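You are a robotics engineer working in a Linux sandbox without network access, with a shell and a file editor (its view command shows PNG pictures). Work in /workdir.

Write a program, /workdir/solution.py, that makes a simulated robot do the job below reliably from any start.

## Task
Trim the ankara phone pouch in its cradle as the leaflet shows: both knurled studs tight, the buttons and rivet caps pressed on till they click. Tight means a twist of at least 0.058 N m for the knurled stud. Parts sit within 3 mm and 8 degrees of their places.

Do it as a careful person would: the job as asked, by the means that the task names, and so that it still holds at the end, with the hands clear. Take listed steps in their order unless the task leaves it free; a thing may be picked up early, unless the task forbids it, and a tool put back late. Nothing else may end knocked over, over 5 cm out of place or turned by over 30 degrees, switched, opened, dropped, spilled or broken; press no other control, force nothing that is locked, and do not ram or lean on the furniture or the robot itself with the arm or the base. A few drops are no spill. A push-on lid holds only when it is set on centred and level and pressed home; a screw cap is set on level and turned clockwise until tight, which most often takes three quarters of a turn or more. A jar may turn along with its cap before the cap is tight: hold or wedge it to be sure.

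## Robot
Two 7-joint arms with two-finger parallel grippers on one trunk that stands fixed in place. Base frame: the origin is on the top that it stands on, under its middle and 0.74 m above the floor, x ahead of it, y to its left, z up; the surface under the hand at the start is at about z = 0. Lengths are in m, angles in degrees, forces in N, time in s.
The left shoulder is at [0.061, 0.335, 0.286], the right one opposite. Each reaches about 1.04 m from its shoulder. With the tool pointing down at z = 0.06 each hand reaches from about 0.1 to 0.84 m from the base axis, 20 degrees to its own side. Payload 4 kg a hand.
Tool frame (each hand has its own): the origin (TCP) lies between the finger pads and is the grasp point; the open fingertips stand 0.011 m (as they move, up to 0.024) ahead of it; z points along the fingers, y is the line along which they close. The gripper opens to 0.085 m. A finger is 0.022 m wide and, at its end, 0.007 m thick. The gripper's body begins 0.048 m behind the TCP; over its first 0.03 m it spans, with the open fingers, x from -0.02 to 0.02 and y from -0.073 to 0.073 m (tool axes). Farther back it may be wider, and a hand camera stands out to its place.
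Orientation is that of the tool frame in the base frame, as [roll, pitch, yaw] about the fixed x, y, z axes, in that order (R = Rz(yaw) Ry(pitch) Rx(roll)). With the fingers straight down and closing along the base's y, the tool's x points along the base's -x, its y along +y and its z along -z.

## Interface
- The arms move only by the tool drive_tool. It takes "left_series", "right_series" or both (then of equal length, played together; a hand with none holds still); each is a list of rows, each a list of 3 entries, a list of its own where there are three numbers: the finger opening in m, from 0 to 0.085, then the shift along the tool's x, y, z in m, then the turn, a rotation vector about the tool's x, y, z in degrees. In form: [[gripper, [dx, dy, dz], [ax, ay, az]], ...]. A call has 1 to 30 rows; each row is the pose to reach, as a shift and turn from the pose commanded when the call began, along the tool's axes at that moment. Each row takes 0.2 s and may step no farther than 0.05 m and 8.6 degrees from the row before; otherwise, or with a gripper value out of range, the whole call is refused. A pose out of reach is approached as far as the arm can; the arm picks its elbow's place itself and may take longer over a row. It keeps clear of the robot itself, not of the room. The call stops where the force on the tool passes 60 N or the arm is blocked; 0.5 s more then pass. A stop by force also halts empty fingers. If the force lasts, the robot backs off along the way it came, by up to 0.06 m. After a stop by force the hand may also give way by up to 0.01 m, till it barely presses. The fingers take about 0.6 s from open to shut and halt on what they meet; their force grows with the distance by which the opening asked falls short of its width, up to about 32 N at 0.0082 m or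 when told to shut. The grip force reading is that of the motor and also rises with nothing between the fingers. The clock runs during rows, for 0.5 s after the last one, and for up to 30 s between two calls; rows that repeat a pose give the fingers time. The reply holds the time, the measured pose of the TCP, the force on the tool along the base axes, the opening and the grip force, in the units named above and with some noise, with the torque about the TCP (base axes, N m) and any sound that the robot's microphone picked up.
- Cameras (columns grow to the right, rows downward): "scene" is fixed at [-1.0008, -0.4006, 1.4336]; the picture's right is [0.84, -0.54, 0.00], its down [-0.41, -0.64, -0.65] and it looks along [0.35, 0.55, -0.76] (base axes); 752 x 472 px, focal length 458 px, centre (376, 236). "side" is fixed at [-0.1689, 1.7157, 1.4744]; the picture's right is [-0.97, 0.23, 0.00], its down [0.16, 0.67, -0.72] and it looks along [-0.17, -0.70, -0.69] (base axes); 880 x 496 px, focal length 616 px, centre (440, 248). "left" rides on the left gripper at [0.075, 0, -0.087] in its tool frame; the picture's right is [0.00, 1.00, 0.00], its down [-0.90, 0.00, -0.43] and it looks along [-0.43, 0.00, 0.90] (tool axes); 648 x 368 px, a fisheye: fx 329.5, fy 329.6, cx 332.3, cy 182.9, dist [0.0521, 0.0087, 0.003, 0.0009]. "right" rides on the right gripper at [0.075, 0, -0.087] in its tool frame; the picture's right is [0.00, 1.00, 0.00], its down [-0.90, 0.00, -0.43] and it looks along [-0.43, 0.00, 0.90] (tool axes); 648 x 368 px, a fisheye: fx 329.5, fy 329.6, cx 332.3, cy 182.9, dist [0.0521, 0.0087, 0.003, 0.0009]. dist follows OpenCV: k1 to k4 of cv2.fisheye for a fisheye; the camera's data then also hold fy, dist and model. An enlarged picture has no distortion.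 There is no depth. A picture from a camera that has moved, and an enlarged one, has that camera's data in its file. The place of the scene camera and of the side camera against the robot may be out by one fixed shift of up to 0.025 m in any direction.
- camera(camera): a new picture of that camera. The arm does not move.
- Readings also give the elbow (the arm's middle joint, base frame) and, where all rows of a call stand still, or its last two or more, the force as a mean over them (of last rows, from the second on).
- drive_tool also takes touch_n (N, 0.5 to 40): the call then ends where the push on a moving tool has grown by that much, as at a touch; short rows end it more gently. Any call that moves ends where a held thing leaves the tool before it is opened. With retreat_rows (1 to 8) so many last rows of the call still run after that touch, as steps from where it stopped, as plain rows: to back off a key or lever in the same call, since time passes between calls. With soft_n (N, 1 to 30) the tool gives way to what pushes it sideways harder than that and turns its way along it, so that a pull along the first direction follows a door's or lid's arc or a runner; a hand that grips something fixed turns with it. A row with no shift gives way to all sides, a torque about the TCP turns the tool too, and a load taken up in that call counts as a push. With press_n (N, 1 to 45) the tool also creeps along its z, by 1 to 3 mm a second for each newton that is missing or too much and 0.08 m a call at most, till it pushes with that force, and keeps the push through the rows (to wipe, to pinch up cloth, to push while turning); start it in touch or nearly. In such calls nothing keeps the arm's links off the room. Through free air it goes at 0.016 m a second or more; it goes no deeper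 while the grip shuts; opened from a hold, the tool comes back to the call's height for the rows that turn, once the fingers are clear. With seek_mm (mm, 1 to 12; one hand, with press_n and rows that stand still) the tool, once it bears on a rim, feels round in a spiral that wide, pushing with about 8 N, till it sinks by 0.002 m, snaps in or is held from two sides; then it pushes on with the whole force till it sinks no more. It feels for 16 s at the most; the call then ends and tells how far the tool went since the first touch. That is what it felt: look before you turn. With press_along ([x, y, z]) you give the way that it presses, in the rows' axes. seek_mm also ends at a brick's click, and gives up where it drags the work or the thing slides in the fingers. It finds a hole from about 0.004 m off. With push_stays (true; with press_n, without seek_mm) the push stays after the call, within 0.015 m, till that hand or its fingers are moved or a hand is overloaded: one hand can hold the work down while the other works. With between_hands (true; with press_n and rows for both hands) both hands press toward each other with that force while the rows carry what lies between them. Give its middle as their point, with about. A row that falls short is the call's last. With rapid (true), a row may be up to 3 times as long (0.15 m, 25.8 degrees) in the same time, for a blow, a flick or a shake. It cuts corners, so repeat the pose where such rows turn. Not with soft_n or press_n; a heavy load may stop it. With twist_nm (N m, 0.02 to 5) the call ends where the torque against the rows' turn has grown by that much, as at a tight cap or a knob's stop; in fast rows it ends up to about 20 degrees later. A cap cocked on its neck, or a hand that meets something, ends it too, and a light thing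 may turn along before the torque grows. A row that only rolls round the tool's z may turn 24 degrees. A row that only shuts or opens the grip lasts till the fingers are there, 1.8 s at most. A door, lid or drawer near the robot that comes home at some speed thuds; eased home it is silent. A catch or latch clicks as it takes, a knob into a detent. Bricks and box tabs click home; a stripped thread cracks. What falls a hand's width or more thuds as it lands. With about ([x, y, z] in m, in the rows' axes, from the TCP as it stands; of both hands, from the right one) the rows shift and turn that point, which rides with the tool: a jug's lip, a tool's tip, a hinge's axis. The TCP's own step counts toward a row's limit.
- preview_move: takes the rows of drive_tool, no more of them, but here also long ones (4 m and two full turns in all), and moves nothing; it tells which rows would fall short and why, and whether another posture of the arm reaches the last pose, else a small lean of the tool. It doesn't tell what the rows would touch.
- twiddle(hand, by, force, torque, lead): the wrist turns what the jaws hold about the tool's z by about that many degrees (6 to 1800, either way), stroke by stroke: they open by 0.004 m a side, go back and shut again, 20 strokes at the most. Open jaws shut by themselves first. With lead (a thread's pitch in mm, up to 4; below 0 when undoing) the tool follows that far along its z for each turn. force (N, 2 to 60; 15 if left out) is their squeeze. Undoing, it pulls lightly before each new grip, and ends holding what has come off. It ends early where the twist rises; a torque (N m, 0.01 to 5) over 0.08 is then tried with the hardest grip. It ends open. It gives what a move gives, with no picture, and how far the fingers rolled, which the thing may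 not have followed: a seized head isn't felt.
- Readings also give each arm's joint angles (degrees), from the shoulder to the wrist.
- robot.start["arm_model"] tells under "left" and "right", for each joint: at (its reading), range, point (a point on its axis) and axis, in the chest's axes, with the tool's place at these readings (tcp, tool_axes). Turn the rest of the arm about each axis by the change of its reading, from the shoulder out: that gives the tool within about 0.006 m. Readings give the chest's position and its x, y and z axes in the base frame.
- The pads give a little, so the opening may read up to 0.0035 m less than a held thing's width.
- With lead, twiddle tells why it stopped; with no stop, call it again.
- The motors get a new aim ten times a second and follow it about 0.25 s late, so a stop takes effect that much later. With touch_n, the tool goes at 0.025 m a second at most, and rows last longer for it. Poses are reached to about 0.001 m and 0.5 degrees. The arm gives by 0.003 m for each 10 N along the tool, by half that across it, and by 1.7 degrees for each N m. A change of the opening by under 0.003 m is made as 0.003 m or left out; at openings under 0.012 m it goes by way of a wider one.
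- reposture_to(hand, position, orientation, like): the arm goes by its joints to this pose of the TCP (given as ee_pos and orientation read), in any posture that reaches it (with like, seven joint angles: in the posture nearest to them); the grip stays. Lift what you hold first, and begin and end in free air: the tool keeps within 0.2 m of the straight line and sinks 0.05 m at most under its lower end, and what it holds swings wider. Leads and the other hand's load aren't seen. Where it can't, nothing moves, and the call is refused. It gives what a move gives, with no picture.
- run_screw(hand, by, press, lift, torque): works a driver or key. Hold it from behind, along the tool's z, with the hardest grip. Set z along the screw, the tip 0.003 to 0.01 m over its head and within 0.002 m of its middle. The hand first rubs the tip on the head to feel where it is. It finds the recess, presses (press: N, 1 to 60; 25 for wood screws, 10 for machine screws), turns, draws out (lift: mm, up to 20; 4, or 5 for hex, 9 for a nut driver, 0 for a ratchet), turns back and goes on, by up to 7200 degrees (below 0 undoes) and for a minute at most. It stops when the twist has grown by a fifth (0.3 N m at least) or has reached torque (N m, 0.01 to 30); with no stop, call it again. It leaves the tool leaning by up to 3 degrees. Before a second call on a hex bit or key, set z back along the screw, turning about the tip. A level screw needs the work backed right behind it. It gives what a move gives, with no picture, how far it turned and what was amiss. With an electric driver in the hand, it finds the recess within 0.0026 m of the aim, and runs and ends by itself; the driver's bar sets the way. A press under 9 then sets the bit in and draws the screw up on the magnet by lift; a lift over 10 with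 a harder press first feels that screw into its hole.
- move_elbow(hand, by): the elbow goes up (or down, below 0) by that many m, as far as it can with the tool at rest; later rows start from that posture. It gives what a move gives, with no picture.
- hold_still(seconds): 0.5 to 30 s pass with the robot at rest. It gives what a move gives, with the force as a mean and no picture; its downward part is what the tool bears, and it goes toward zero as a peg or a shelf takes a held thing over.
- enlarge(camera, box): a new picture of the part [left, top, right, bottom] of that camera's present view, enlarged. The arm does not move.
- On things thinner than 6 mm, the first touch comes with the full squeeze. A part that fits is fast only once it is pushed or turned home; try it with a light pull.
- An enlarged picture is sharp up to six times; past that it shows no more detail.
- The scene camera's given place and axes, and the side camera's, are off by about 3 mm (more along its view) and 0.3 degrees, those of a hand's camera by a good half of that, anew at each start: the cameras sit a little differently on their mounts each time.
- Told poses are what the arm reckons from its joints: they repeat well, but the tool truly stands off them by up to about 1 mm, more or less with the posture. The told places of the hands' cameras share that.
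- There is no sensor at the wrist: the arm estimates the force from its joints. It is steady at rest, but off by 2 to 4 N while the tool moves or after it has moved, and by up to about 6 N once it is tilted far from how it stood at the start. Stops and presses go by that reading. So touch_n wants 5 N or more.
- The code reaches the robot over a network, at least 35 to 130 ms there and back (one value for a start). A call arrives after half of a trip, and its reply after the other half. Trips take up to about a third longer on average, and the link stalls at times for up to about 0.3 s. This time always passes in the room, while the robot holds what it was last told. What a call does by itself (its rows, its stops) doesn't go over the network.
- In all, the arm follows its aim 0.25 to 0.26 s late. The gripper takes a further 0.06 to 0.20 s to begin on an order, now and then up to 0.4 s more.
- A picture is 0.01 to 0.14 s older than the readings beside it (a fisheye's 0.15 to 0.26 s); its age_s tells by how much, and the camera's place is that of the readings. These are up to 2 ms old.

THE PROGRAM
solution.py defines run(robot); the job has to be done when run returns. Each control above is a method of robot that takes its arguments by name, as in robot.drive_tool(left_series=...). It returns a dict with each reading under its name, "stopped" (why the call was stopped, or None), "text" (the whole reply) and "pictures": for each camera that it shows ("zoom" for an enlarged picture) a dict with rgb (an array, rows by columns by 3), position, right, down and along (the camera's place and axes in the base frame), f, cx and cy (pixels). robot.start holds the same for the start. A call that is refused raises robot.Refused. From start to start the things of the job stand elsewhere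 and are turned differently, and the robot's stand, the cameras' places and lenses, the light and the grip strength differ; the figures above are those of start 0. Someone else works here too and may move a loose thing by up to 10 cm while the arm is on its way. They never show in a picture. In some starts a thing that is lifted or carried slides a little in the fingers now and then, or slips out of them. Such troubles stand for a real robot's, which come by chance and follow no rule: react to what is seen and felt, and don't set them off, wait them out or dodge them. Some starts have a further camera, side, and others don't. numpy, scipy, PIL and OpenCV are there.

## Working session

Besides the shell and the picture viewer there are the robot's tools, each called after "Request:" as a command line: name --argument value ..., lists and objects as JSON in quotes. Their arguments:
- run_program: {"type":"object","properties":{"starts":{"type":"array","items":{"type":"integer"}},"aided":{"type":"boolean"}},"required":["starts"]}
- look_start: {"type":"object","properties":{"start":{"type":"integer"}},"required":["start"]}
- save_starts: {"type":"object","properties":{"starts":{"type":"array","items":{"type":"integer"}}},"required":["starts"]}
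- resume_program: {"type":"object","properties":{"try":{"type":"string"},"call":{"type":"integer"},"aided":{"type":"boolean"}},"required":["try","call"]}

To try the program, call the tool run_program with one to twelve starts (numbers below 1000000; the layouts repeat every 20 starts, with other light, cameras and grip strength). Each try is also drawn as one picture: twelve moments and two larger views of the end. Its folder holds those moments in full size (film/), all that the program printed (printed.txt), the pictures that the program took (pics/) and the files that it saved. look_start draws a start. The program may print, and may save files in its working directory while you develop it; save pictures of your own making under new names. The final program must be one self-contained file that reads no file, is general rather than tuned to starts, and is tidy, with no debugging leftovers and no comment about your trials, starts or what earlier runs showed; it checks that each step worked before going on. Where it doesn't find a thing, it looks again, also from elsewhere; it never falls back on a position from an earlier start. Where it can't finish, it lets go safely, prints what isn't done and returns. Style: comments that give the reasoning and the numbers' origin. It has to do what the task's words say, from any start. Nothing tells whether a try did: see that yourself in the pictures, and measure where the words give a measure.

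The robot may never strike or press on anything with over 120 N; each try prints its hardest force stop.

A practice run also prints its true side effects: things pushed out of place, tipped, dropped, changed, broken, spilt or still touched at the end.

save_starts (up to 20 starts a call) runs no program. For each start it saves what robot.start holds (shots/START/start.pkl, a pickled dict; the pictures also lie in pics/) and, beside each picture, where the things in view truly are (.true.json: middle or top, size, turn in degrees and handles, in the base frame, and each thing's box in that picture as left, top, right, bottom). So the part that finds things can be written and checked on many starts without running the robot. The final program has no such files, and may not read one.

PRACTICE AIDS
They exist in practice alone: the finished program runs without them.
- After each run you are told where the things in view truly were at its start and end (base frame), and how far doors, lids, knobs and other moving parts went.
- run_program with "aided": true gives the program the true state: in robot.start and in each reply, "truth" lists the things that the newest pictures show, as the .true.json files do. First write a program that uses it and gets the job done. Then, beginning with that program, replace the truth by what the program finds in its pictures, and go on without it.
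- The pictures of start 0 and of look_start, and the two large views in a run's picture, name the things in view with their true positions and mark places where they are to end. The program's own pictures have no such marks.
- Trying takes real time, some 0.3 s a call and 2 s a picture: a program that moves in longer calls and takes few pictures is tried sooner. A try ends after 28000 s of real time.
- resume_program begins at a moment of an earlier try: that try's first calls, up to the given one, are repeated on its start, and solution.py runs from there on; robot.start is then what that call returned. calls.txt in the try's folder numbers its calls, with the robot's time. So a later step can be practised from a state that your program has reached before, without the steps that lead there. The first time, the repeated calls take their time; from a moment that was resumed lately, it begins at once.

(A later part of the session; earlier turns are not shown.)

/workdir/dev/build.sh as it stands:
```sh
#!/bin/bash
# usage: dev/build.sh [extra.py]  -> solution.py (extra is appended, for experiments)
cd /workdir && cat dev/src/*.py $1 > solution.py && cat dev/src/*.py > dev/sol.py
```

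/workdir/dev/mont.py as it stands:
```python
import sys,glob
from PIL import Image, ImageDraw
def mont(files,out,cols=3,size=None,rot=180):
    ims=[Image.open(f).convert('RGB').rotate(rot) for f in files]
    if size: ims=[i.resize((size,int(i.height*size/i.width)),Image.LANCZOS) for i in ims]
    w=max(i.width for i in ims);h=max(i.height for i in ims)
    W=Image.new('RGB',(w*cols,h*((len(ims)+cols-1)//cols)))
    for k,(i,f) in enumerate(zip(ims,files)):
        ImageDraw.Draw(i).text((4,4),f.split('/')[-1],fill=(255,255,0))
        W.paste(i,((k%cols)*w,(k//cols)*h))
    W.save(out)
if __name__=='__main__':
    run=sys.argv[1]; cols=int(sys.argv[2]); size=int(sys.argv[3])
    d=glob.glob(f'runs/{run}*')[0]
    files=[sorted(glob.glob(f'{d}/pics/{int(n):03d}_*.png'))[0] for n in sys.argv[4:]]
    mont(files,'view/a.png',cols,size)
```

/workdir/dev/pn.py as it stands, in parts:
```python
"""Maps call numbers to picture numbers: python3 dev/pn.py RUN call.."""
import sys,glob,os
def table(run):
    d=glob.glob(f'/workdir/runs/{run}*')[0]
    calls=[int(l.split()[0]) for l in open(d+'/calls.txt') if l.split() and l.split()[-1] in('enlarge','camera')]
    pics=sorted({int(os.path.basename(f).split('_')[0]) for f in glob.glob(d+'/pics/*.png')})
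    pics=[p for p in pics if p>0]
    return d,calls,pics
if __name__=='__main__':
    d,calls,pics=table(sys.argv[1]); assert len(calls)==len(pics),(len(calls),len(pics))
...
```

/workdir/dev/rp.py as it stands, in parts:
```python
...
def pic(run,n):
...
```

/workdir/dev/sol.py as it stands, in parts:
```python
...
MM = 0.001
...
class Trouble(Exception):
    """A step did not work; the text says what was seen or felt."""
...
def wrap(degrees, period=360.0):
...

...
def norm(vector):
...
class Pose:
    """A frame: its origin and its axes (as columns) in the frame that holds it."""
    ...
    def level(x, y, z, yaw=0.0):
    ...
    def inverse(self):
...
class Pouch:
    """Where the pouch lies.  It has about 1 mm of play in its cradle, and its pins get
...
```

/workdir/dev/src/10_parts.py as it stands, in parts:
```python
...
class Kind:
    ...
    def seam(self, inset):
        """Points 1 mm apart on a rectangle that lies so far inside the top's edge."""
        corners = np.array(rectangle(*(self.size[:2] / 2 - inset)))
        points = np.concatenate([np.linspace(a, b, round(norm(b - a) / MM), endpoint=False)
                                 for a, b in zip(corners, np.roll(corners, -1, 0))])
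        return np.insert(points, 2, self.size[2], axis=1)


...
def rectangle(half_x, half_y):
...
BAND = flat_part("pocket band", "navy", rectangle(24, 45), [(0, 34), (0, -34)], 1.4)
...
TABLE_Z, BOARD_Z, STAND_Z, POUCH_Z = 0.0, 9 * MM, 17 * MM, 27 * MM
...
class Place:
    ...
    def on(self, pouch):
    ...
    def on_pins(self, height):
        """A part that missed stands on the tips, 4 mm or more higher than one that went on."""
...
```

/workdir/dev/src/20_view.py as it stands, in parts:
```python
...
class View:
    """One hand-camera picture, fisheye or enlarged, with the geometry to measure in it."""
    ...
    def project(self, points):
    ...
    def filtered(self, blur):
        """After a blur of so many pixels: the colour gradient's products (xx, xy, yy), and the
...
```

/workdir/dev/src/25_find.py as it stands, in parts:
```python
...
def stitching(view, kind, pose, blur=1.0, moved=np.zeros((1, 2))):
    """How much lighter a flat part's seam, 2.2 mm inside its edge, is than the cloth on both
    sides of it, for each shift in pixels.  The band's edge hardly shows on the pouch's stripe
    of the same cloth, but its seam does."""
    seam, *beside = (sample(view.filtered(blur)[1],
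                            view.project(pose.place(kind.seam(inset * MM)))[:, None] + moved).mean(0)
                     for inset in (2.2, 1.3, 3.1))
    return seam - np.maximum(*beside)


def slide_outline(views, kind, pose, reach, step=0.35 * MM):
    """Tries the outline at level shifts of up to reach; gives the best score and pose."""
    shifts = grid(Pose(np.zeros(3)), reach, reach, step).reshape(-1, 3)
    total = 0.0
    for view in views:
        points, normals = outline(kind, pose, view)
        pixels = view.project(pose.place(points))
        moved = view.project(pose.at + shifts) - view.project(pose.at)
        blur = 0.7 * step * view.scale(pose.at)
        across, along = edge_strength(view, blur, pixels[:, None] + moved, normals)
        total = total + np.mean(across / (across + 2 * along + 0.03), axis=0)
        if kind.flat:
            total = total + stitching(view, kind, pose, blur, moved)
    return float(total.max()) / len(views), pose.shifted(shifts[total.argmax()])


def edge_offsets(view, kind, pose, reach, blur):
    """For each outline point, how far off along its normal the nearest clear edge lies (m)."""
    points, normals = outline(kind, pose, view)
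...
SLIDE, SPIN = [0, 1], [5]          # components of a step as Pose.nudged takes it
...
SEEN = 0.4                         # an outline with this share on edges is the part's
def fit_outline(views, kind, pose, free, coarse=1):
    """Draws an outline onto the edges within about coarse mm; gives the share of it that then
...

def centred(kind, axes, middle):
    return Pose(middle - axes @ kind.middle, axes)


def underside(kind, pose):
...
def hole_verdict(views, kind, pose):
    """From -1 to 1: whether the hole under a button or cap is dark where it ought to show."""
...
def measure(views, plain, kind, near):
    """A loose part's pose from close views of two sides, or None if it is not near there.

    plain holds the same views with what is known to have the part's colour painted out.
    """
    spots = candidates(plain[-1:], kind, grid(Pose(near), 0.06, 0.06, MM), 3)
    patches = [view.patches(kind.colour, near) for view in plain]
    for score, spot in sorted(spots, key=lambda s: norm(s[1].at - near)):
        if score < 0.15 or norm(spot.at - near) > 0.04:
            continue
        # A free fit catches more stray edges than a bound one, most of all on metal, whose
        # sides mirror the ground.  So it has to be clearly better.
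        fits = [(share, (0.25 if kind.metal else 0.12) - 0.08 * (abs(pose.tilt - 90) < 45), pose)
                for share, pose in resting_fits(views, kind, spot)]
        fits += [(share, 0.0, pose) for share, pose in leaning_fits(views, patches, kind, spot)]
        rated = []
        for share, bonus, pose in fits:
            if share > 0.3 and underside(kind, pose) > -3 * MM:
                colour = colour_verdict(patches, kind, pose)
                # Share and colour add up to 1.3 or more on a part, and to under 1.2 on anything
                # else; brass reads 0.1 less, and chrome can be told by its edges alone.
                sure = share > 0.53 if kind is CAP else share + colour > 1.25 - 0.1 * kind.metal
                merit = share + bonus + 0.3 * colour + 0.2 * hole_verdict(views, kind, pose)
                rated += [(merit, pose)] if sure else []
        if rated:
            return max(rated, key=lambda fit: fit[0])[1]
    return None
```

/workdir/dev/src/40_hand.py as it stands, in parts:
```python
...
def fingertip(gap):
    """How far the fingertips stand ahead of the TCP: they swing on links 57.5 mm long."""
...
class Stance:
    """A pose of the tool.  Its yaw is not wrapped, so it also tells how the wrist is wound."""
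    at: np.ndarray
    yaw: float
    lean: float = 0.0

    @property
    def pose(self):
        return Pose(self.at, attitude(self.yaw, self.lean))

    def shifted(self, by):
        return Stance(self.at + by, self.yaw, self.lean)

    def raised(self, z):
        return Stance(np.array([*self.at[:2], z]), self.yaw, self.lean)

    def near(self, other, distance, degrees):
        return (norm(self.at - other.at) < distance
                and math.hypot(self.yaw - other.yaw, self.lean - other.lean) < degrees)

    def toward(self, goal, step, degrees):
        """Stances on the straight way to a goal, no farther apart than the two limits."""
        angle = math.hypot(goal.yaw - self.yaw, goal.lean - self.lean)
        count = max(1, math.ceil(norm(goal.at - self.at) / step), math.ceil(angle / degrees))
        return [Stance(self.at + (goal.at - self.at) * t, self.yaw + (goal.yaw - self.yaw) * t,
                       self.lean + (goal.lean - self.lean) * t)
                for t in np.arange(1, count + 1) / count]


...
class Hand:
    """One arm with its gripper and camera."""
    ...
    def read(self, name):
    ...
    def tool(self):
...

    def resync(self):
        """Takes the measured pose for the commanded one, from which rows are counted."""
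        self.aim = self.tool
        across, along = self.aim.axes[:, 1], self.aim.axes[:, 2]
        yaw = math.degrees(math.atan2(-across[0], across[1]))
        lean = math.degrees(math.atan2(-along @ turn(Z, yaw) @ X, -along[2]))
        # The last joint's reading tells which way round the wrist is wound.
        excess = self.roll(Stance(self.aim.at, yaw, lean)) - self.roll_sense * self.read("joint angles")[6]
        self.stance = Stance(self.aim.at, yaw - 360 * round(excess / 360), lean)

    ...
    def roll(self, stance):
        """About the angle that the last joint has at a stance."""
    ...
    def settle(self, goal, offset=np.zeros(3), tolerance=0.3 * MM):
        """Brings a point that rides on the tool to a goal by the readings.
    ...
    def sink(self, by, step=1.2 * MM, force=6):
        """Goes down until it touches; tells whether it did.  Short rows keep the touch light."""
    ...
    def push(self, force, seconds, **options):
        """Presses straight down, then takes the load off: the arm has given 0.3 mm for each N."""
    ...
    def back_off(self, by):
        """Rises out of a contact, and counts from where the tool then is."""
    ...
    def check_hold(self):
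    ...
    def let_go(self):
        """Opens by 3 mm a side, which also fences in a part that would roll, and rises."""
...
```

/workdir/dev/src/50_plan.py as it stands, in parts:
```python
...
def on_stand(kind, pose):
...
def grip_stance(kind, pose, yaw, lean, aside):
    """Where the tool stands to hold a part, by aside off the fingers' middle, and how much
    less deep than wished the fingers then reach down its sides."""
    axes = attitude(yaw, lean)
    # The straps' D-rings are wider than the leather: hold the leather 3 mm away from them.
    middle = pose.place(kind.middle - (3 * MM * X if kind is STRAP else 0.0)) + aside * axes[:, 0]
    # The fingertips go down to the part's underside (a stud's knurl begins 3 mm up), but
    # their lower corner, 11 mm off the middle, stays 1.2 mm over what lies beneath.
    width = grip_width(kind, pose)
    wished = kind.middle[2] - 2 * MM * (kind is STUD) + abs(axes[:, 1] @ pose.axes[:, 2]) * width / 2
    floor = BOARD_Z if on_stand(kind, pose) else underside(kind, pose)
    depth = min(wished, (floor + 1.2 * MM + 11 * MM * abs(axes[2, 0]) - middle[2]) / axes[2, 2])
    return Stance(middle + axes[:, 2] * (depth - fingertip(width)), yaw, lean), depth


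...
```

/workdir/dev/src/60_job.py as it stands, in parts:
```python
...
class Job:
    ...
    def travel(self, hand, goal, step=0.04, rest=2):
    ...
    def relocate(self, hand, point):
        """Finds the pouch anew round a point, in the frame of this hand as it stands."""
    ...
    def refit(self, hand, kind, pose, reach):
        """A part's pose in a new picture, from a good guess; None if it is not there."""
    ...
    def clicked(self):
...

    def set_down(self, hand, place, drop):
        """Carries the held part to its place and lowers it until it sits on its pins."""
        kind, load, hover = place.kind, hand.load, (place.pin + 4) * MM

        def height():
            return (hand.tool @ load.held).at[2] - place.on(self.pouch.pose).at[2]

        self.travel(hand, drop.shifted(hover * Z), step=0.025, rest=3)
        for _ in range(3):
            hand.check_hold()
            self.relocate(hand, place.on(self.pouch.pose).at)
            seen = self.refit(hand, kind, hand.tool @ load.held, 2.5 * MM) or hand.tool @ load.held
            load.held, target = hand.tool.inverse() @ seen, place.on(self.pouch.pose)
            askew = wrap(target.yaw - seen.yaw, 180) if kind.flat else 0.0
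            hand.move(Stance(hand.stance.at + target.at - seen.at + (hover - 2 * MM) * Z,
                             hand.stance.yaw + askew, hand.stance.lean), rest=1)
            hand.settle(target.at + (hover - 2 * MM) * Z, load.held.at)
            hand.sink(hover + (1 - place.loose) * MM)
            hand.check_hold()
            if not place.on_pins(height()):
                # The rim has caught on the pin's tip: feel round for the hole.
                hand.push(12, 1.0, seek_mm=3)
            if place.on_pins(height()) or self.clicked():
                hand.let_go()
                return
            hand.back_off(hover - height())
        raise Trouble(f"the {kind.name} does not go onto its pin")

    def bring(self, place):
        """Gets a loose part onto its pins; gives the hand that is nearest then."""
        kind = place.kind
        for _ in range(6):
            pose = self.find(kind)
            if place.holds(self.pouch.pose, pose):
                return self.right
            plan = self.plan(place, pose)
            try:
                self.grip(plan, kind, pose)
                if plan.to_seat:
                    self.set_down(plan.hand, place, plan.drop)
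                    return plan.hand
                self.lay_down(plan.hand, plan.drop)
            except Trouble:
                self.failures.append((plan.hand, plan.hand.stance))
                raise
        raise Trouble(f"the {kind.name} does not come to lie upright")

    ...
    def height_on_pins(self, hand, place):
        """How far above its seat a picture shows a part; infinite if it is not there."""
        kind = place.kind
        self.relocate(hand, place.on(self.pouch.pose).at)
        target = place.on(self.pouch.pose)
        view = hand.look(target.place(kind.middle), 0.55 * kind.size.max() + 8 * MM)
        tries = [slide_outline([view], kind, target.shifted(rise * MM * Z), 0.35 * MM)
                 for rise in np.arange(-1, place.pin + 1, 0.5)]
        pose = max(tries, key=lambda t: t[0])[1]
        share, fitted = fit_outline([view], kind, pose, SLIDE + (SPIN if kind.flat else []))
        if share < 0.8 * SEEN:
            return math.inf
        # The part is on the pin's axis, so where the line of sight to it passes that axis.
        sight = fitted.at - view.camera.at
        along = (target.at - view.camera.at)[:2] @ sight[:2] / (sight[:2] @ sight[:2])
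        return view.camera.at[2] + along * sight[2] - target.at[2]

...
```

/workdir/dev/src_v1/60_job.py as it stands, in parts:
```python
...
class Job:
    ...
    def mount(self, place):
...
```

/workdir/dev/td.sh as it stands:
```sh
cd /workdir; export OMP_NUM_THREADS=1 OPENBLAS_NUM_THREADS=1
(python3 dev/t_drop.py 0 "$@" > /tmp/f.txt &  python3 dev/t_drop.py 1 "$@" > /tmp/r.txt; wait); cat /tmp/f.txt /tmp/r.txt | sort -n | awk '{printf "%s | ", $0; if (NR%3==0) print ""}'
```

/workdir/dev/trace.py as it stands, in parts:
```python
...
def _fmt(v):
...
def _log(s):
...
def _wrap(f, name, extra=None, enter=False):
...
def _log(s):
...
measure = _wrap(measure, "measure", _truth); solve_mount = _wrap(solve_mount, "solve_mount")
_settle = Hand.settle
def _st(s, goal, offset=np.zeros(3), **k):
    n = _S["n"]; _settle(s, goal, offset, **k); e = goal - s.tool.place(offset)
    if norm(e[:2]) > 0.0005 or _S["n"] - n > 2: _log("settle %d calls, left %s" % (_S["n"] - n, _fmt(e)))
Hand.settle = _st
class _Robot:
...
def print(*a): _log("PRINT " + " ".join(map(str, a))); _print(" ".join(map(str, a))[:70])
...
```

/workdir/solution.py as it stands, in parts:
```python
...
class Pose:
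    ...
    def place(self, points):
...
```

```bash
cd /workdir && cat >> dev/src/20_view.py <<'E'


def sample(image, pixels):
    """Values of an image at a two-dimensional array of pixel places."""
    return cv2.remap(image, pixels.astype(np.float32), None, cv2.INTER_LINEAR)


def grid(frame, half_x, half_y, step):
    """Points on a frame's x-y plane; columns run along x and rows along y."""
    xs, ys = (np.arange(-round(h / step), round(h / step) + 1) * step for h in (half_x, half_y))
    gx, gy = np.meshgrid(xs, ys)
    return frame.place(np.stack([gx, gy, 0 * gx], -1))
E
head -5 dev/src/25_find.py; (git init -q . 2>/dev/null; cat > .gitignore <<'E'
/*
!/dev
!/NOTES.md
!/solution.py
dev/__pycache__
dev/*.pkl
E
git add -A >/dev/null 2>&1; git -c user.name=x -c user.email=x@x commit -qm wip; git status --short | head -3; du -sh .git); dev/build.sh && python3 /tmp/t6.py
```

```text
def colour_map(rgb, colour, step):
    """How much each pixel of a plan with this step looks like the colour, from 0 to 1.

rt4 61 strap refit share 0.97 st@slide 0.51 st@fit 0.53 best 0.53 [0. 0.] 0.0 wrong [0.13 0.16 0.11 0.35 0.03]
rt4 69 strap refit share 0.84 st@slide 0.49 st@fit 0.46 best 0.47 [0.15 0.  ] 0.0 wrong [0.08 0.11 0.14 0.32 0.03]
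rt4 73 strap refit share 0.74 st@slide 0.46 st@fit 0.43 best 0.49 [0.15 0.  ] 0.0 wrong [0.05 0.14 0.14 0.33 0.04]
rt4 81 strap seat share 0.84 st@slide 0.53 st@fit 0.56 best 0.56 [0. 0.] 0.0 wrong [0.2  0.04 0.18 0.37 0.07]
rt4 89 strap refit share 0.99 st@slide 0.51 st@fit 0.52 best 0.52 [0. 0.] 0.0 wrong [0.13 0.15 0.1  0.35 0.02]
rt4 94 strap refit share 0.83 st@slide 0.49 st@fit 0.47 best 0.47 [0. 0.] 0.0 wrong [0.08 0.11 0.13 0.32 0.04]
rt4 98 strap refit share 0.77 st@slide 0.44 st@fit 0.43 best 0.45 [0.15 0.  ] 0.25 wrong [0.04 0.13 0.12 0.31 0.04]
rt4 106 strap seat share 0.84 st@slide 0.55 st@fit 0.54 best 0.54 [0. 0.] 0.0 wrong [ 0.2   0.03  0.06  0.38 -0.  ]
rt4 266 closi refit share 0.88 st@slide 0.21 st@fit 0.20 best 0.22 [-0.15  0.  ] 0.0 wrong [0.01 0.01 0.08 0.13 0.02]
rt4 270 closi refit share 0.77 st@slide 0.14 st@fit 0.12 best 0.17 [-0.3  0. ] 0.0 wrong [ 0.01 -0.    0.06  0.11  0.01]
rt4 274 closi refit share 0.61 st@slide 0.12 st@fit 0.11 best 0.13 [-0.3   0.15] -0.5 wrong [0.03 0.03 0.04 0.1  0.01]
rt4 285 closi seat share 0.48 st@slide 0.19 st@fit 0.18 best 0.20 [-0.15  0.15] 0.0 wrong [ 0.01  0.03  0.01  0.13 -0.03]
rt4 459 pocke refit share 0.65 st@slide 0.30 st@fit 0.33 best 0.35 [-0.3  0. ] 0.0 wrong [ 0.12  0.05  0.25  0.09 -0.  ]
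rt4 465 pocke refit share 0.60 st@slide 0.22 st@fit 0.26 best 0.28 [-0.3  0. ] 0.0 wrong [0.11 0.03 0.21 0.08 0.01]
rt4 469 pocke refit share 0.48 st@slide 0.24 st@fit 0.19 best 0.28 [-0.15  0.15] 0.5 wrong [0.11 0.02 0.23 0.06 0.02]
rt4 476 pocke refit share 0.47 st@slide 0.16 st@fit 0.19 best 0.29 [-0.3  0.3] 0.5 wrong [0.1  0.03 0.25 0.08 0.03]
rt4 486 pocke refit share 0.51 st@slide 0.24 st@fit 0.23 best 0.29 [-0.3   0.15] 0.25 wrong [0.1  0.04 0.21 0.09 0.02]
rt4 547 pocke refit share 0.62 st@slide 0.18 st@fit 0.22 best 0.27 [-1.05  0.  ] 0.0 wrong [ 0.19  0.02  0.25  0.09 -0.02]
rt4 555 pocke refit share 0.56 st@slide 0.29 st@fit 0.32 best 0.33 [-0.15  0.  ] 0.0 wrong [0.12 0.02 0.24 0.1  0.  ]
rt4 559 pocke refit share 0.55 st@slide 0.17 st@fit 0.31 best 0.31 [0. 0.] 0.0 wrong [0.1  0.05 0.25 0.1  0.02]
rt4 570 pocke seat share 0.51 st@slide 0.34 st@fit 0.33 best 0.36 [0.15 0.  ] 0.0 wrong [0.13 0.07 0.28 0.12 0.03]
t15 61 strap refit share 0.81 st@slide 0.38 st@fit 0.46 best 0.46 [0.   0.15] 0.0 wrong [0.07 0.14 0.07 0.34 0.02]
t15 66 strap refit share 0.64 st@slide 0.30 st@fit 0.33 best 0.41 [0.15 0.  ] 0.0 wrong [0.08 0.13 0.09 0.31 0.03]
t15 70 strap refit share 0.60 st@slide 0.32 st@fit 0.39 best 0.41 [0.15 0.15] 0.0 wrong [0.11 0.14 0.12 0.34 0.05]
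t15 81 strap seat share 0.88 st@slide 0.47 st@fit 0.53 best 0.53 [0. 0.] 0.0 wrong [0.18 0.06 0.15 0.36 0.07]
t15 89 strap refit share 0.78 st@slide 0.43 st@fit 0.44 best 0.44 [0. 0.] 0.0 wrong [0.06 0.13 0.05 0.33 0.01]
t15 95 strap refit share 0.64 st@slide 0.27 st@fit 0.33 best 0.39 [0.15 0.45] 0.0 wrong [0.09 0.15 0.09 0.3  0.03]
t15 99 strap refit share 0.60 st@slide 0.27 st@fit 0.32 best 0.40 [0.15 0.45] 0.0 wrong [0.09 0.13 0.1  0.34 0.04]
t15 110 strap seat share 0.85 st@slide 0.47 st@fit 0.49 best 0.53 [0.15 0.  ] 0.0 wrong [0.17 0.06 0.06 0.38 0.02]
t15 304 closi refit share 0.51 st@slide 0.06 st@fit 0.06 best 0.09 [0.3 0. ] 0.0 wrong [0.01 0.01 0.03 0.08 0.01]
t15 312 closi refit share 0.51 st@slide 0.02 st@fit 0.07 best 0.09 [0.15 0.  ] 0.5 wrong [0.02 0.02 0.02 0.08 0.02]
t15 316 closi refit share 0.58 st@slide 0.02 st@fit -0.01 best 0.07 [-0.45  1.2 ] -0.5 wrong [0.02 0.02 0.02 0.04 0.01]
t15 327 closi seat share 0.76 st@slide 0.14 st@fit 0.14 best 0.15 [0.15 0.15] 0.0 wrong [ 0.01  0.13  0.14  0.12 -0.02]
t15 479 pocke refit share 0.37 st@slide 0.03 st@fit 0.05 best 0.12 [1.2  0.45] -0.25 wrong [0.14 0.06 0.1  0.02 0.01]
t15 486 pocke refit share 0.41 st@slide -0.02 st@fit 0.09 best 0.15 [-0.3  0.3] 0.5 wrong [0.12 0.03 0.12 0.06 0.04]
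t15 490 pocke refit share 0.23 st@slide 0.02 st@fit 0.00 best 0.12 [ 1.2  -0.15] -1.0 wrong [0.06 0.03 0.09 0.04 0.04]
t15 502 pocke seat share 0.48 st@slide 0.20 st@fit 0.16 best 0.22 [0.75 0.15] 0.0 wrong [0.05 0.07 0.18 0.06 0.06]bash: git: command not found
bash: git: command not found
du: cannot access '.git': No such file or directory
```

```bash
cd /workdir && rm -f .gitignore; cp -r dev/src dev/src_v2; python3 dev/mont.py 014_start15 3 480 $(python3 dev/pn.py 014_start15 479 490 502 304 316 327); grep -a -A22 "fit  pocket" runs/014_start15/trace.txt | cut -c1-200
```

```text
 469   977 > fit  pocket0
 469   977  > inspect  pocket [376.8, 383.5, 21.0]
 476   987   measure [V,V] [V,V] pocket [376.8, 383.5, 21.0] -> P(378.7,395.4,17.0 y89.1 t0.0)  TRUE [377, 395, 19] y-91.0 t0 cpu1.5 q=0.38,0.23
 476   987  inspect  -> P(378.7,395.4,17.0 y89.1 t0.0)
 477   987  plan  pocket0 P(378.7,395.4,17.0 y89.1 t0.0) -> Plan(6.4 left S(380.7,395.4,38.3 y-181 l-6) S(301.8,264.7,48.5 y-181 l-6) a0)
 477   987  > grip  Plan(6.4 left S(380.7,395.4,38.3 y-181 l-6) S(301.8,264.7,48.5 y-181 l-6) a0) pocket P(378.7,395.4,17.0 y89.1 t0.0)
 479   991   refit  L pocket P(378.7,395.4,17.0 y89.1 t0.0) 0.0045 -> P(378.7,395.3,17.0 y89.2 t0.0)  TRUE [377, 395, 19] y-91.0 t0 q=0.72
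 480   992   settle 0 calls, left [-0.3, 0.5, 0.1]
 484   996   settle 3 calls, left [-0.1, -0.5, -0.7]
 485   997   hold L -> None gap 48.0 F 14 W [3.2, 0.8, -1.8] held [-0.0, 0.0, 20.1]
 486   997   refit  L pocket P(378.7,395.7,17.0 y89.2 t0.0) 0.002 -> P(378.3,396.9,17.0 y89.2 t0.0)  TRUE [377, 396, 19] y-91.0 t1 q=0.67
 487   999  > set_down  L pocket0 S(301.8,264.7,48.5 y-181 l-6)
 488  1002   hold L -> None gap 48.0 F 14 W [1.3, -0.3, -0.2] held [-0.4, -1.2, 20.1]
 489  1002   locate True P(300.5,207.6,27.0 y-90.9 t0.0)
 490  1002   refit  L pocket P(300.2,265.4,40.2 y89.2 t0.0) 0.0025 -> P(300.6,265.2,40.2 y89.2 t0.0)  TRUE [299, 264, 42] y-91.0 t1 q=0.53
 494  1006   settle 3 calls, left [0.5, -0.8, 0.6]
 495  1009   hold L -> None gap 48.0 F 14 W [0.1, 0.4, 1.3] held [-0.1, -1.1, 20.1]
 495  1009   on_pins pocket0 0.0004559 -> True
 495  1009   on_pins pocket0 0.0004559 -> True
 497  1012  > fasten  pocket0 L
 501  1020    locate True P(298.8,207.0,27.3 y-90.8 t0.0)
 502  1020   height_on_pins  R pocket0 -> -0.001527  TRUE [299, 265, 29] y-91.0 t0 q=0.49
 502  1020   on_pins pocket0 -0.001527 -> True
```

View /workdir/view/a.png

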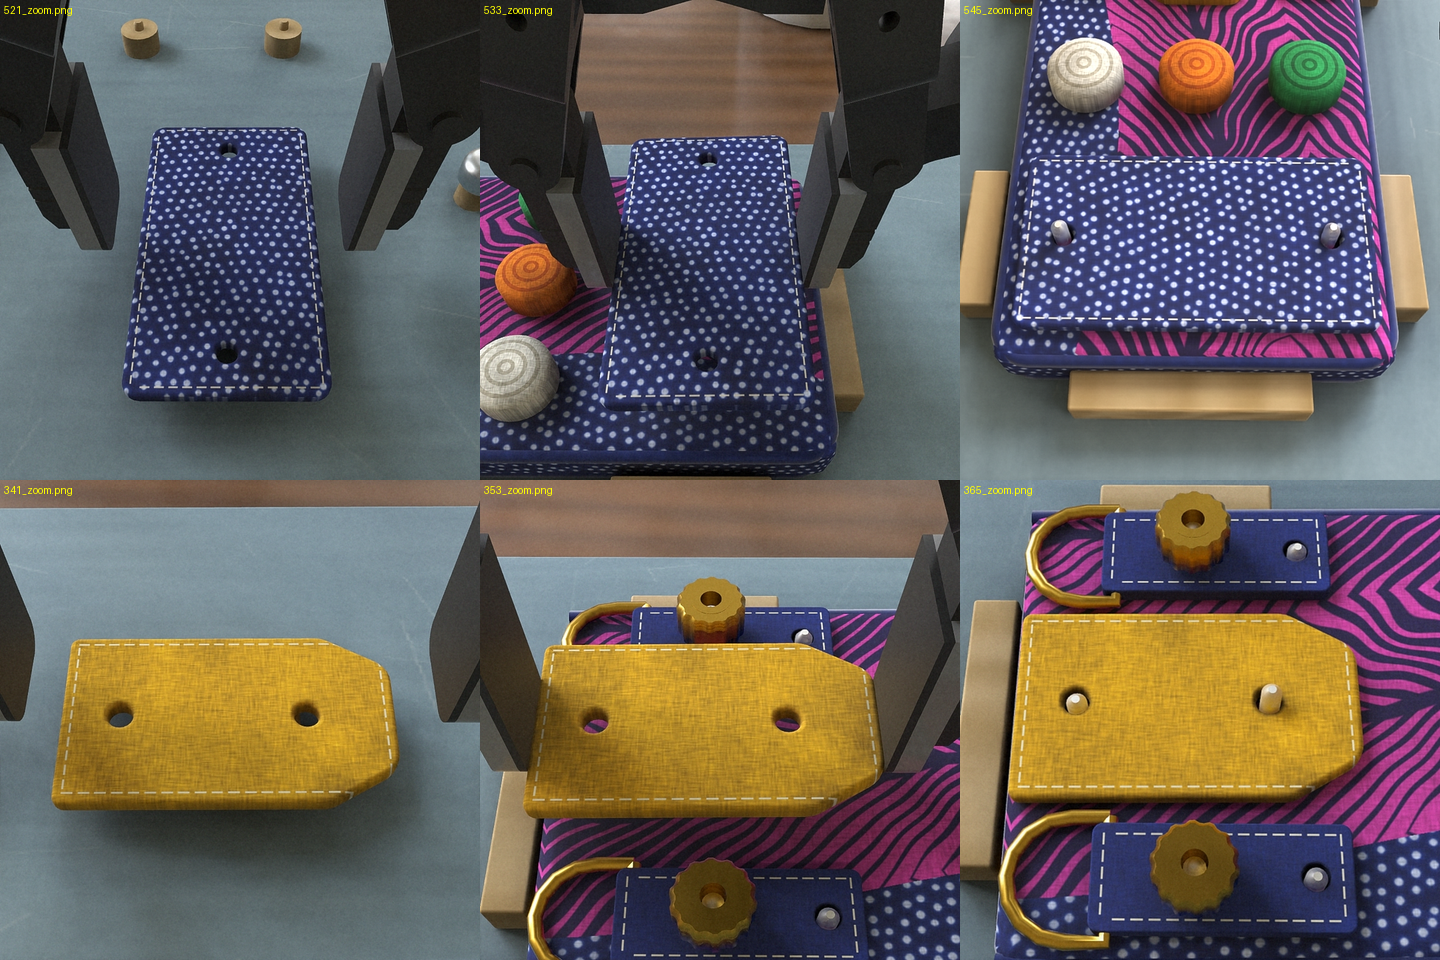

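```bash
cd /workdir && python3 - <<'E'
def sub(p,a,b):
    s=open(p).read(); assert s.count(a)==1,(p,a,s.count(a)); open(p,'w').write(s.replace(a,b))
sub('dev/src/10_parts.py','''        """Points 1 mm apart on a rectangle that lies so far inside the top's edge."""
        corners = np.array(rectangle(*(self.size[:2] / 2 - inset)))
        points = np.concatenate([np.linspace(a, b, round(norm(b - a) / MM), endpoint=False)
                                 for a, b in zip(corners, np.roll(corners, -1, 0))])
        return np.insert(points, 2, self.size[2], axis=1)
''','''        """40 points on each side of a rectangle that lies so far inside the top's edge."""
        corners = np.c_[rectangle(*(self.size[:2] / 2 - inset)), np.full(4, self.size[2])]
        return np.linspace(corners, np.roll(corners, -1, 0), 50, axis=1)[:, 5:-5].reshape(-1, 3)
''')
sub('dev/src/25_find.py','''    """How much lighter a flat part's seam, 2.2 mm inside its edge, is than the cloth on both
    sides of it, for each shift in pixels.  The band's edge hardly shows on the pouch's stripe
    of the same cloth, but its seam does."""
    seam, *beside = (sample(view.filtered(blur)[1],
                            view.project(pose.place(kind.seam(inset * MM)))[:, None] + moved).mean(0)
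                     for inset in (2.2, 1.3, 3.1))
    return seam - np.maximum(*beside)
''','''    """How much lighter the four seams of a flat part, 2.2 mm inside its edges, are than the cloth
    on both sides of them, for each shift in pixels.  The band's edge hardly shows on the pouch's
    stripe of the same cloth, but its seams do."""
    lines = (view.project(pose.place(kind.seam(inset * MM))) for inset in (2.2, 1.3, 3.1))
    seam, *beside = (sample(view.filtered(blur)[1], line[:, None] + moved).reshape(4, 40, -1).mean(1)
                     for line in lines)
    return seam - np.maximum(*beside)
''')
sub('dev/src/25_find.py',"total + stitching(view, kind, pose, blur, moved)","total + stitching(view, kind, pose, blur, moved).mean(0)")
sub('dev/src/25_find.py','''                merit = share + bonus + 0.3 * colour + 0.2 * hole_verdict(views, kind, pose)
                rated += [(merit, pose)] if sure else []
''','''                seams = np.mean([stitching(view, kind, pose) for view in views]) if kind.flat else 0.0
                merit = share + bonus + 0.3 * colour + 0.2 * hole_verdict(views, kind, pose) + seams
                rated += [(merit, pose)] if sure or (seams > 0.15 and colour > 0.3) else []
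''')
sub('dev/src/50_plan.py','''    # their lower corner, 11 mm off the middle, stays 1.2 mm over what lies beneath.
''','''    # their lower corner, 11 mm off the middle, stays 1.2 mm over what lies beneath.  Beside a
    # stand it may reach 3 mm under the part, which then still comes onto its pins.
''')
sub('dev/src/50_plan.py',"floor = BOARD_Z if on_stand(kind, pose) else underside(kind, pose)","floor = underside(kind, pose) - 4.2 * MM * on_stand(kind, pose)")
sub('dev/src/40_hand.py','''    def resync(self):''','''    @property
    def lowest(self):
        """The height of the fingertips' lower corner."""
        tip = fingertip(self.read("finger_gap"))
        return self.tool.place([[-11 * MM, 0, tip], [11 * MM, 0, tip]])[:, 2].min()

    def resync(self):''')
s=open('dev/src/60_job.py').read()
a=s.index('    def set_down('); b=s.index('    def bring(')
s=s[:a]+'''    def set_down(self, hand, place, drop):
        """Carries the held part to its place and lowers it until it sits on its pins."""
        kind, load, hover = place.kind, hand.load, (place.pin + 4) * MM

        def is_down():
            # Leaning fingers meet the cloth before the part does.
            seat = place.on(self.pouch.pose).at[2]
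            return (place.on_pins((hand.tool @ load.held).at[2] - seat)
                    or hand.lowest < seat + 1.5 * MM or self.clicked())

        self.travel(hand, drop.shifted(hover * Z), step=0.025, rest=3)
        for trial in range(4):
            hand.check_hold()
            self.relocate(hand, place.on(self.pouch.pose).at)
            seen = self.refit(hand, kind, hand.tool @ load.held, 2.5 * MM) or hand.tool @ load.held
            load.held, target = hand.tool.inverse() @ seen, place.on(self.pouch.pose)
            askew = wrap(target.yaw - seen.yaw, 180) if kind.flat else 0.0
            hand.move(Stance(hand.stance.at + target.at - seen.at + (hover - 2 * MM) * Z,
                             hand.stance.yaw + askew, hand.stance.lean), rest=1)
            hand.settle(target.at + (hover - 2 * MM) * Z, load.held.at)
            hand.sink(hover + (1 - place.loose) * MM)
            hand.check_hold()
            if trial and not is_down():
                # The rim has caught on a pin's tip again: feel round for the hole.  This may
                # drag the board by a few mm, so a second look comes first.
                hand.push(12, 1.0, seek_mm=3)
            if is_down():
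                hand.let_go()
                return
            hand.back_off(target.at[2] + hover - (hand.tool @ load.held).at[2])
        raise Trouble(f"the {kind.name} does not go onto its pin")

'''+s[b:]
open('dev/src/60_job.py','w').write(s)
sub('dev/src/60_job.py','''        tries = [slide_outline([view], kind, target.shifted(rise * MM * Z), 0.35 * MM)
                 for rise in np.arange(-1, place.pin + 1, 0.5)]
        pose = max(tries, key=lambda t: t[0])[1]
        share, fitted = fit_outline([view], kind, pose, SLIDE + (SPIN if kind.flat else []))
        if share < 0.8 * SEEN:
''','''        if kind.flat:
            return 0.0 if lies_flat(view, kind, target) else math.inf
        tries = [slide_outline([view], kind, target.shifted(rise * MM * Z), 0.35 * MM)
                 for rise in np.arange(-1, place.pin + 1, 0.5)]
        share, fitted = fit_outline([view], kind, max(tries, key=lambda t: t[0])[1], SLIDE)
        if share < 0.8 * SEEN:
''')
sub('dev/src/25_find.py','''def centred(''','''def seam_fit(view, kind, pose):
    """The contrast of the weakest of a flat part's seams, within the play that it has on its pins."""
    moved = view.project(grid(pose, 1.6 * MM, 1.6 * MM, 0.2 * MM).reshape(-1, 3)) - view.project(pose.at)
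    spin = math.degrees(1.5 * MM / (kind.size.max() - 0.022))
    return max(stitching(view, kind, pose @ Pose.level(0, 0, rise * MM, yaw), 1.0, moved).min(0).max()
               for rise in (-1, 0, 1) for yaw in np.linspace(-spin, spin, 9))


def lies_flat(view, kind, pose):
    return seam_fit(view, kind, pose) > 0.05


def centred(''')
sub('dev/trace.py','''_settle = Hand.settle
''','''seam_fit = _wrap(seam_fit, "seam_fit")
import pickle as _pk
_P = open("views.pkl", "wb")
def _keep(f):
    def g(s, *a):
        v = f(s, *a); _pk.dump((_S["n"], s.side, v.tool.at, v.tool.axes, s.mount.at, s.mount.axes), _P); _P.flush(); return v
    return g
Hand.enlarge, Hand.picture = _keep(Hand.enlarge), _keep(Hand.picture)
_cal = Job.calibrate
def _calib(s, h):
    _cal(s, h); p = s.pouch
    _pk.dump(dict(marks=p.marks, looks=p.looks.astype(np.uint8), print=p.print.astype(np.float16), foot=(s.leaflet.foot.at, s.leaflet.foot.axes),
                  mounts={h.side: (h.mount.at, h.mount.axes) for h in s.hands}), open("state.pkl", "wb"))
Job.calibrate = _calib
_settle = Hand.settle
''')
sub('dev/trace.py','''    n = _S["n"]; _settle(s, goal, offset, **k); e = goal - s.tool.place(offset)
    if norm(e[:2]) > 0.0005 or _S["n"] - n > 2: _log("settle %d calls, left %s" % (_S["n"] - n, _fmt(e)))
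''','''    n = _S["n"]; es = [goal - s.tool.place(offset)]; mv = s.move
    def move(*a, **kk): mv(*a, **kk); es.append(goal - s.tool.place(offset))
    s.move = move
    try: _settle(s, goal, offset, **k)
    finally: del s.move
    if norm(es[-1][:2]) > 0.0005 or _S["n"] - n > 2: _log("settle %s %s" % (s.side[0], " ".join(_fmt(e) for e in es)))
''')
E
cat >> dev/rp.py <<'E'
class Run:
    """Exact views of a traced run, by call number."""
    def __init__(s,name):
        import pn
        s.dir,calls,pics=pn.table(name); s.name=os.path.basename(s.dir); s.pic=dict(zip(calls[-len(pics):],pics)); s.rec={}
        f=open(s.dir+'/views.pkl','rb')
        while True:
            try: r=pickle.load(f)
            except EOFError: break
            s.rec[r[0]]=r
        s.trace=open(s.dir+'/trace.txt',errors='ignore').read().splitlines()
    def view(s,call):
        c=max(x for x in s.rec if x<=call); r=s.rec[c]
        return View(pic(s.name,s.pic[c]),Pose(r[2],r[3]),Pose(r[4],r[5]))
    def pouch(s,pose):
        st=pickle.load(open(s.dir+'/state.pkl','rb')); p=Pouch(pose)
        p.marks,p.looks,p.print=st['marks'],st['looks'].astype(np.float32),st['print'].astype(np.float32); return p
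E
dev/build.sh && python3 - <<'E'
import sys; sys.path.insert(0,'/workdir/dev')
from rp import *
import pn
d,calls,pics=pn.table('014_start4'); m=dict(zip(calls,pics))
v=view('014_start4',m[570]); t=Pose.level(.2398,.2017,.0268,-88.8)@Pose.level(-.058,0,0)
import time; t0=time.time(); print(seam_fit(v,BAND,t),time.time()-t0,[seam_fit(v,BAND,t.shifted(np.array(o)*MM)) for o in((0,0,6),(4,0,0),(0,4,0))])
vs=[view('014_start4',m[c]) for c in (620,622)]
p=measure(vs,vs,BAND,np.array([.2401,.261,.0288])); print(p and (p.at,p.yaw,p.tilt))
E
time bash dev/td.sh 2>&1 | tail -15 | cut -c1-200; dev/build.sh dev/trace.py
```

```text
0.26565027 0.1468830108642578 [np.float32(0.019895554), np.float32(-0.025241852), np.float32(-0.03719759)]
(array([0.2419, 0.2589, 0.027 ]), -89.73464810292342, 8.537736462515939e-07)
  File "/workdir/dev/t_drop.py", line 24, in w
    r=f(*a); Q[fn]=r; return r
  File "/workdir/dev/sol.py", line 515, in resting_fits
    tries.append(slide_outline(views, kind, pose, 5 * MM, 0.5 * MM))
                 ~~~~~~~~~~~~~^^^^^^^^^^^^^^^^^^^^^^^^^^^^^^^^^^^^^
  File "/workdir/dev/sol.py", line 426, in slide_outline
    across, along = edge_strength(view, blur, pixels[:, None] + moved, normals)
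                    ~~~~~~~~~~~~~^^^^^^^^^^^^^^^^^^^^^^^^^^^^^^^^^^^^^^^^^^^^^^
  File "/workdir/dev/sol.py", line 401, in edge_strength
    xx, xy, yy = np.moveaxis(sample(view.filtered(blur)[0], pixels), -1, 0)
                                    ~~~~~~~~~~~~~^^^^^^
  File "/workdir/dev/sol.py", line 278, in filtered
    if blur not in self._cache:
                   ^^^^^^^^^^^
AttributeError: 'View' object has no attribute '_cache'
real	0m1.224s
user	0m1.194s
sys	0m0.261s
```

```bash
cd /workdir && grep -n "_edges" dev/*.py | grep -v "^dev/sol\|proto" | cut -c1-160; sed -i 's/_edges/_cache/g' dev/dd.py dev/t_drop.py dev/t_survey2.py; dev/build.sh; time bash dev/td.sh 2>&1 | tail -25 | cut -c1-200; dev/build.sh dev/trace.py
```

```text
dev/dd.py:6:    v = View.__new__(View); v.__dict__.update(d); v._edges = {}
dev/x_drops.py:7:        d = dict(v.__dict__); d.pop("_edges"); d["rgb"] = cv2.imencode(".png", v.rgb)[1]
0 1.14 rivet  None 0s BAD | 0 1.17 knurl 0.62 0.50 [-1, -1, 0] t0 4s | 0 1.6 rivet 0.61 0.74 [-1, -2, 0] t0 4s | 
0 1.7 knurl 0.63 0.50 [0, -1, 0] t0 4s | 0 2.11 knurl 0.58 0.50 [1, 2, 0] t0 4s | 0 2.12 pocke 0.52 0.54 [0, 2, 0] t0 5s | 
0 2.6 rivet 0.72 0.51 [0, 1, 0] t0 4s | 0 2.7 orang 0.93 0.95 [1, 1, 0] t0 4s | 0 2.8 large 0.75 0.95 [1, 1, 0] t1 6s | 
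0 4.11 white 0.93 0.96 [0, 1, 0] t0 4s | 0 4.8 rivet 0.63 0.78 [0, -1, 0] t34 4s BAD | 0 4.9 rivet 0.64 0.46 [1, -1, 0] t0 4s | 
0 7.10 white 0.87 0.92 [2, 0, 0] t0 4s | 0 7.11 closi 0.83 0.85 [2, -1, 0] t0 3s | 0 7.16 large 0.77 0.80 [0, 0, -1] t27 7s BAD | 
0 7.6 rivet 0.56 0.76 [2, -1, 0] t0 4s | 0 7.7 strap 0.72 0.47 [0, 0, 0] t0 6s | 0 8.10 closi 0.82 0.82 [-2, 1, 0] t0 3s | 
0 8.11 white 0.92 0.94 [-2, 0, 0] t0 4s | 0 8.6 rivet 0.61 0.69 [-2, 0, 0] t0 4s | 0 8.8 pocke 0.55 0.46 [-1, 0, 0] t0 5s | 
0 8.9 knurl 0.66 0.71 [0, -2, 0] t0 4s | 0 9.10 rivet 0.67 0.73 [0, 1, -1] t90 4s BAD | 0 9.7 orang 0.96 0.97 [0, 1, 0] t0 4s | 
0 9.8 strap 0.70 0.73 [0, -1, 0] t0 5s | 7 2.13 strap 0.61 0.92 [0, -1, -1] t8 5s | 9 1.11 closi 0.40 0.88 [0, -2, 0] t8 3s | 
11 8.7 strap 0.41 0.96 [-1, -2, 0] t11 5s | 14 8.16 large 0.58 0.88 [-2, 1, 0] t15 6s | 16 4.13 pocke 0.30 0.47 [1, -1, -2] t15 5s | 
16 7.13 pocke 0.28 0.51 [1, 0, -3] t18 5s | 17 1.8 pocke 0.28 0.37 [0, -2, 0] t20 5s | 20 8.15 strap 0.37 0.88 [0, -2, -1] t20 5s | 
21 1.10 strap 0.57 0.92 [0, -1, -1] t21 5s | 22 4.7 closi 0.25 0.79 [1, -2, 0] t22 3s | 23 4.6 large 0.38 0.80 [0, 1, 0] t23 6s | 
24 8.14 orang 0.60 0.99 [-2, 0, 0] t25 5s | 25 2.9 white 0.55 0.72 [-1, 0, 1] t23 4s | 29 1.15 orang 0.56 0.99 [0, -1, 1] t27 4s | 
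30 7.8 green 0.46 0.89 [2, -1, 0] t29 4s | 30 9.14 large 0.39 0.77 [1, 1, 0] t32 6s | 30 9.15 green 0.51 0.91 [1, 1, 1] t31 4s | 
35 2.10 green 0.59 0.67 [-1, -1, -1] t25 4s BAD | 35 9.6 strap 0.31 0.83 [0, -1, -1] t35 5s | 36 2.14 closi 0.35 0.44 [3, -1, 4] t27 3s BAD | 
37 2.16 strap 0.22 0.28 None 5s BAD | 38 1.16 green 0.53 0.89 [1, -1, 0] t36 5s | 40 9.11 pocke 0.22 0.59 [0, 1, 0] t42 5s | 
90 7.15 knurl 0.66 0.53 [0, 0, 0] t90 4s | 90 8.17 knurl 0.69 0.63 [0, -2, 0] t90 4s | 90 9.12 rivet 0.57 0.34 [0, 3, 0] t90 4s | 
90 9.9 knurl 0.67 0.65 [0, -1, 0] t90 5s | 132 1.13 white 0.43 0.84 [-1, 0, 2] t46 4s BAD | 146 4.15 green 0.47 0.82 [0, 2, 0] t147 4s | 
171 1.12 large 0.55 0.84 [0, -2, -1] t172 6s | 171 8.12 rivet 0.76 0.41 [-2, -1, -1] t180 4s BAD | 180 1.9 strap 0.82 0.81 [1, -1, 0] t0 5s | 
180 4.10 strap 0.71 0.70 [1, 1, 0] t0 5s | 180 4.14 orang 0.99 1.00 [3, -2, 0] t180 4s | 180 7.12 knurl 0.62 0.49 [1, 0, 0] t180 4s | 
180 7.14 orang 0.98 1.00 [3, 0, 0] t180 4s | 180 8.13 green 0.92 0.97 [-2, -1, 0] t180 4s | 180 9.13 white 0.88 0.94 [0, 1, 0] t180 4s | 
real	2m26.032s
user	4m13.176s
sys	0m6.171s
```

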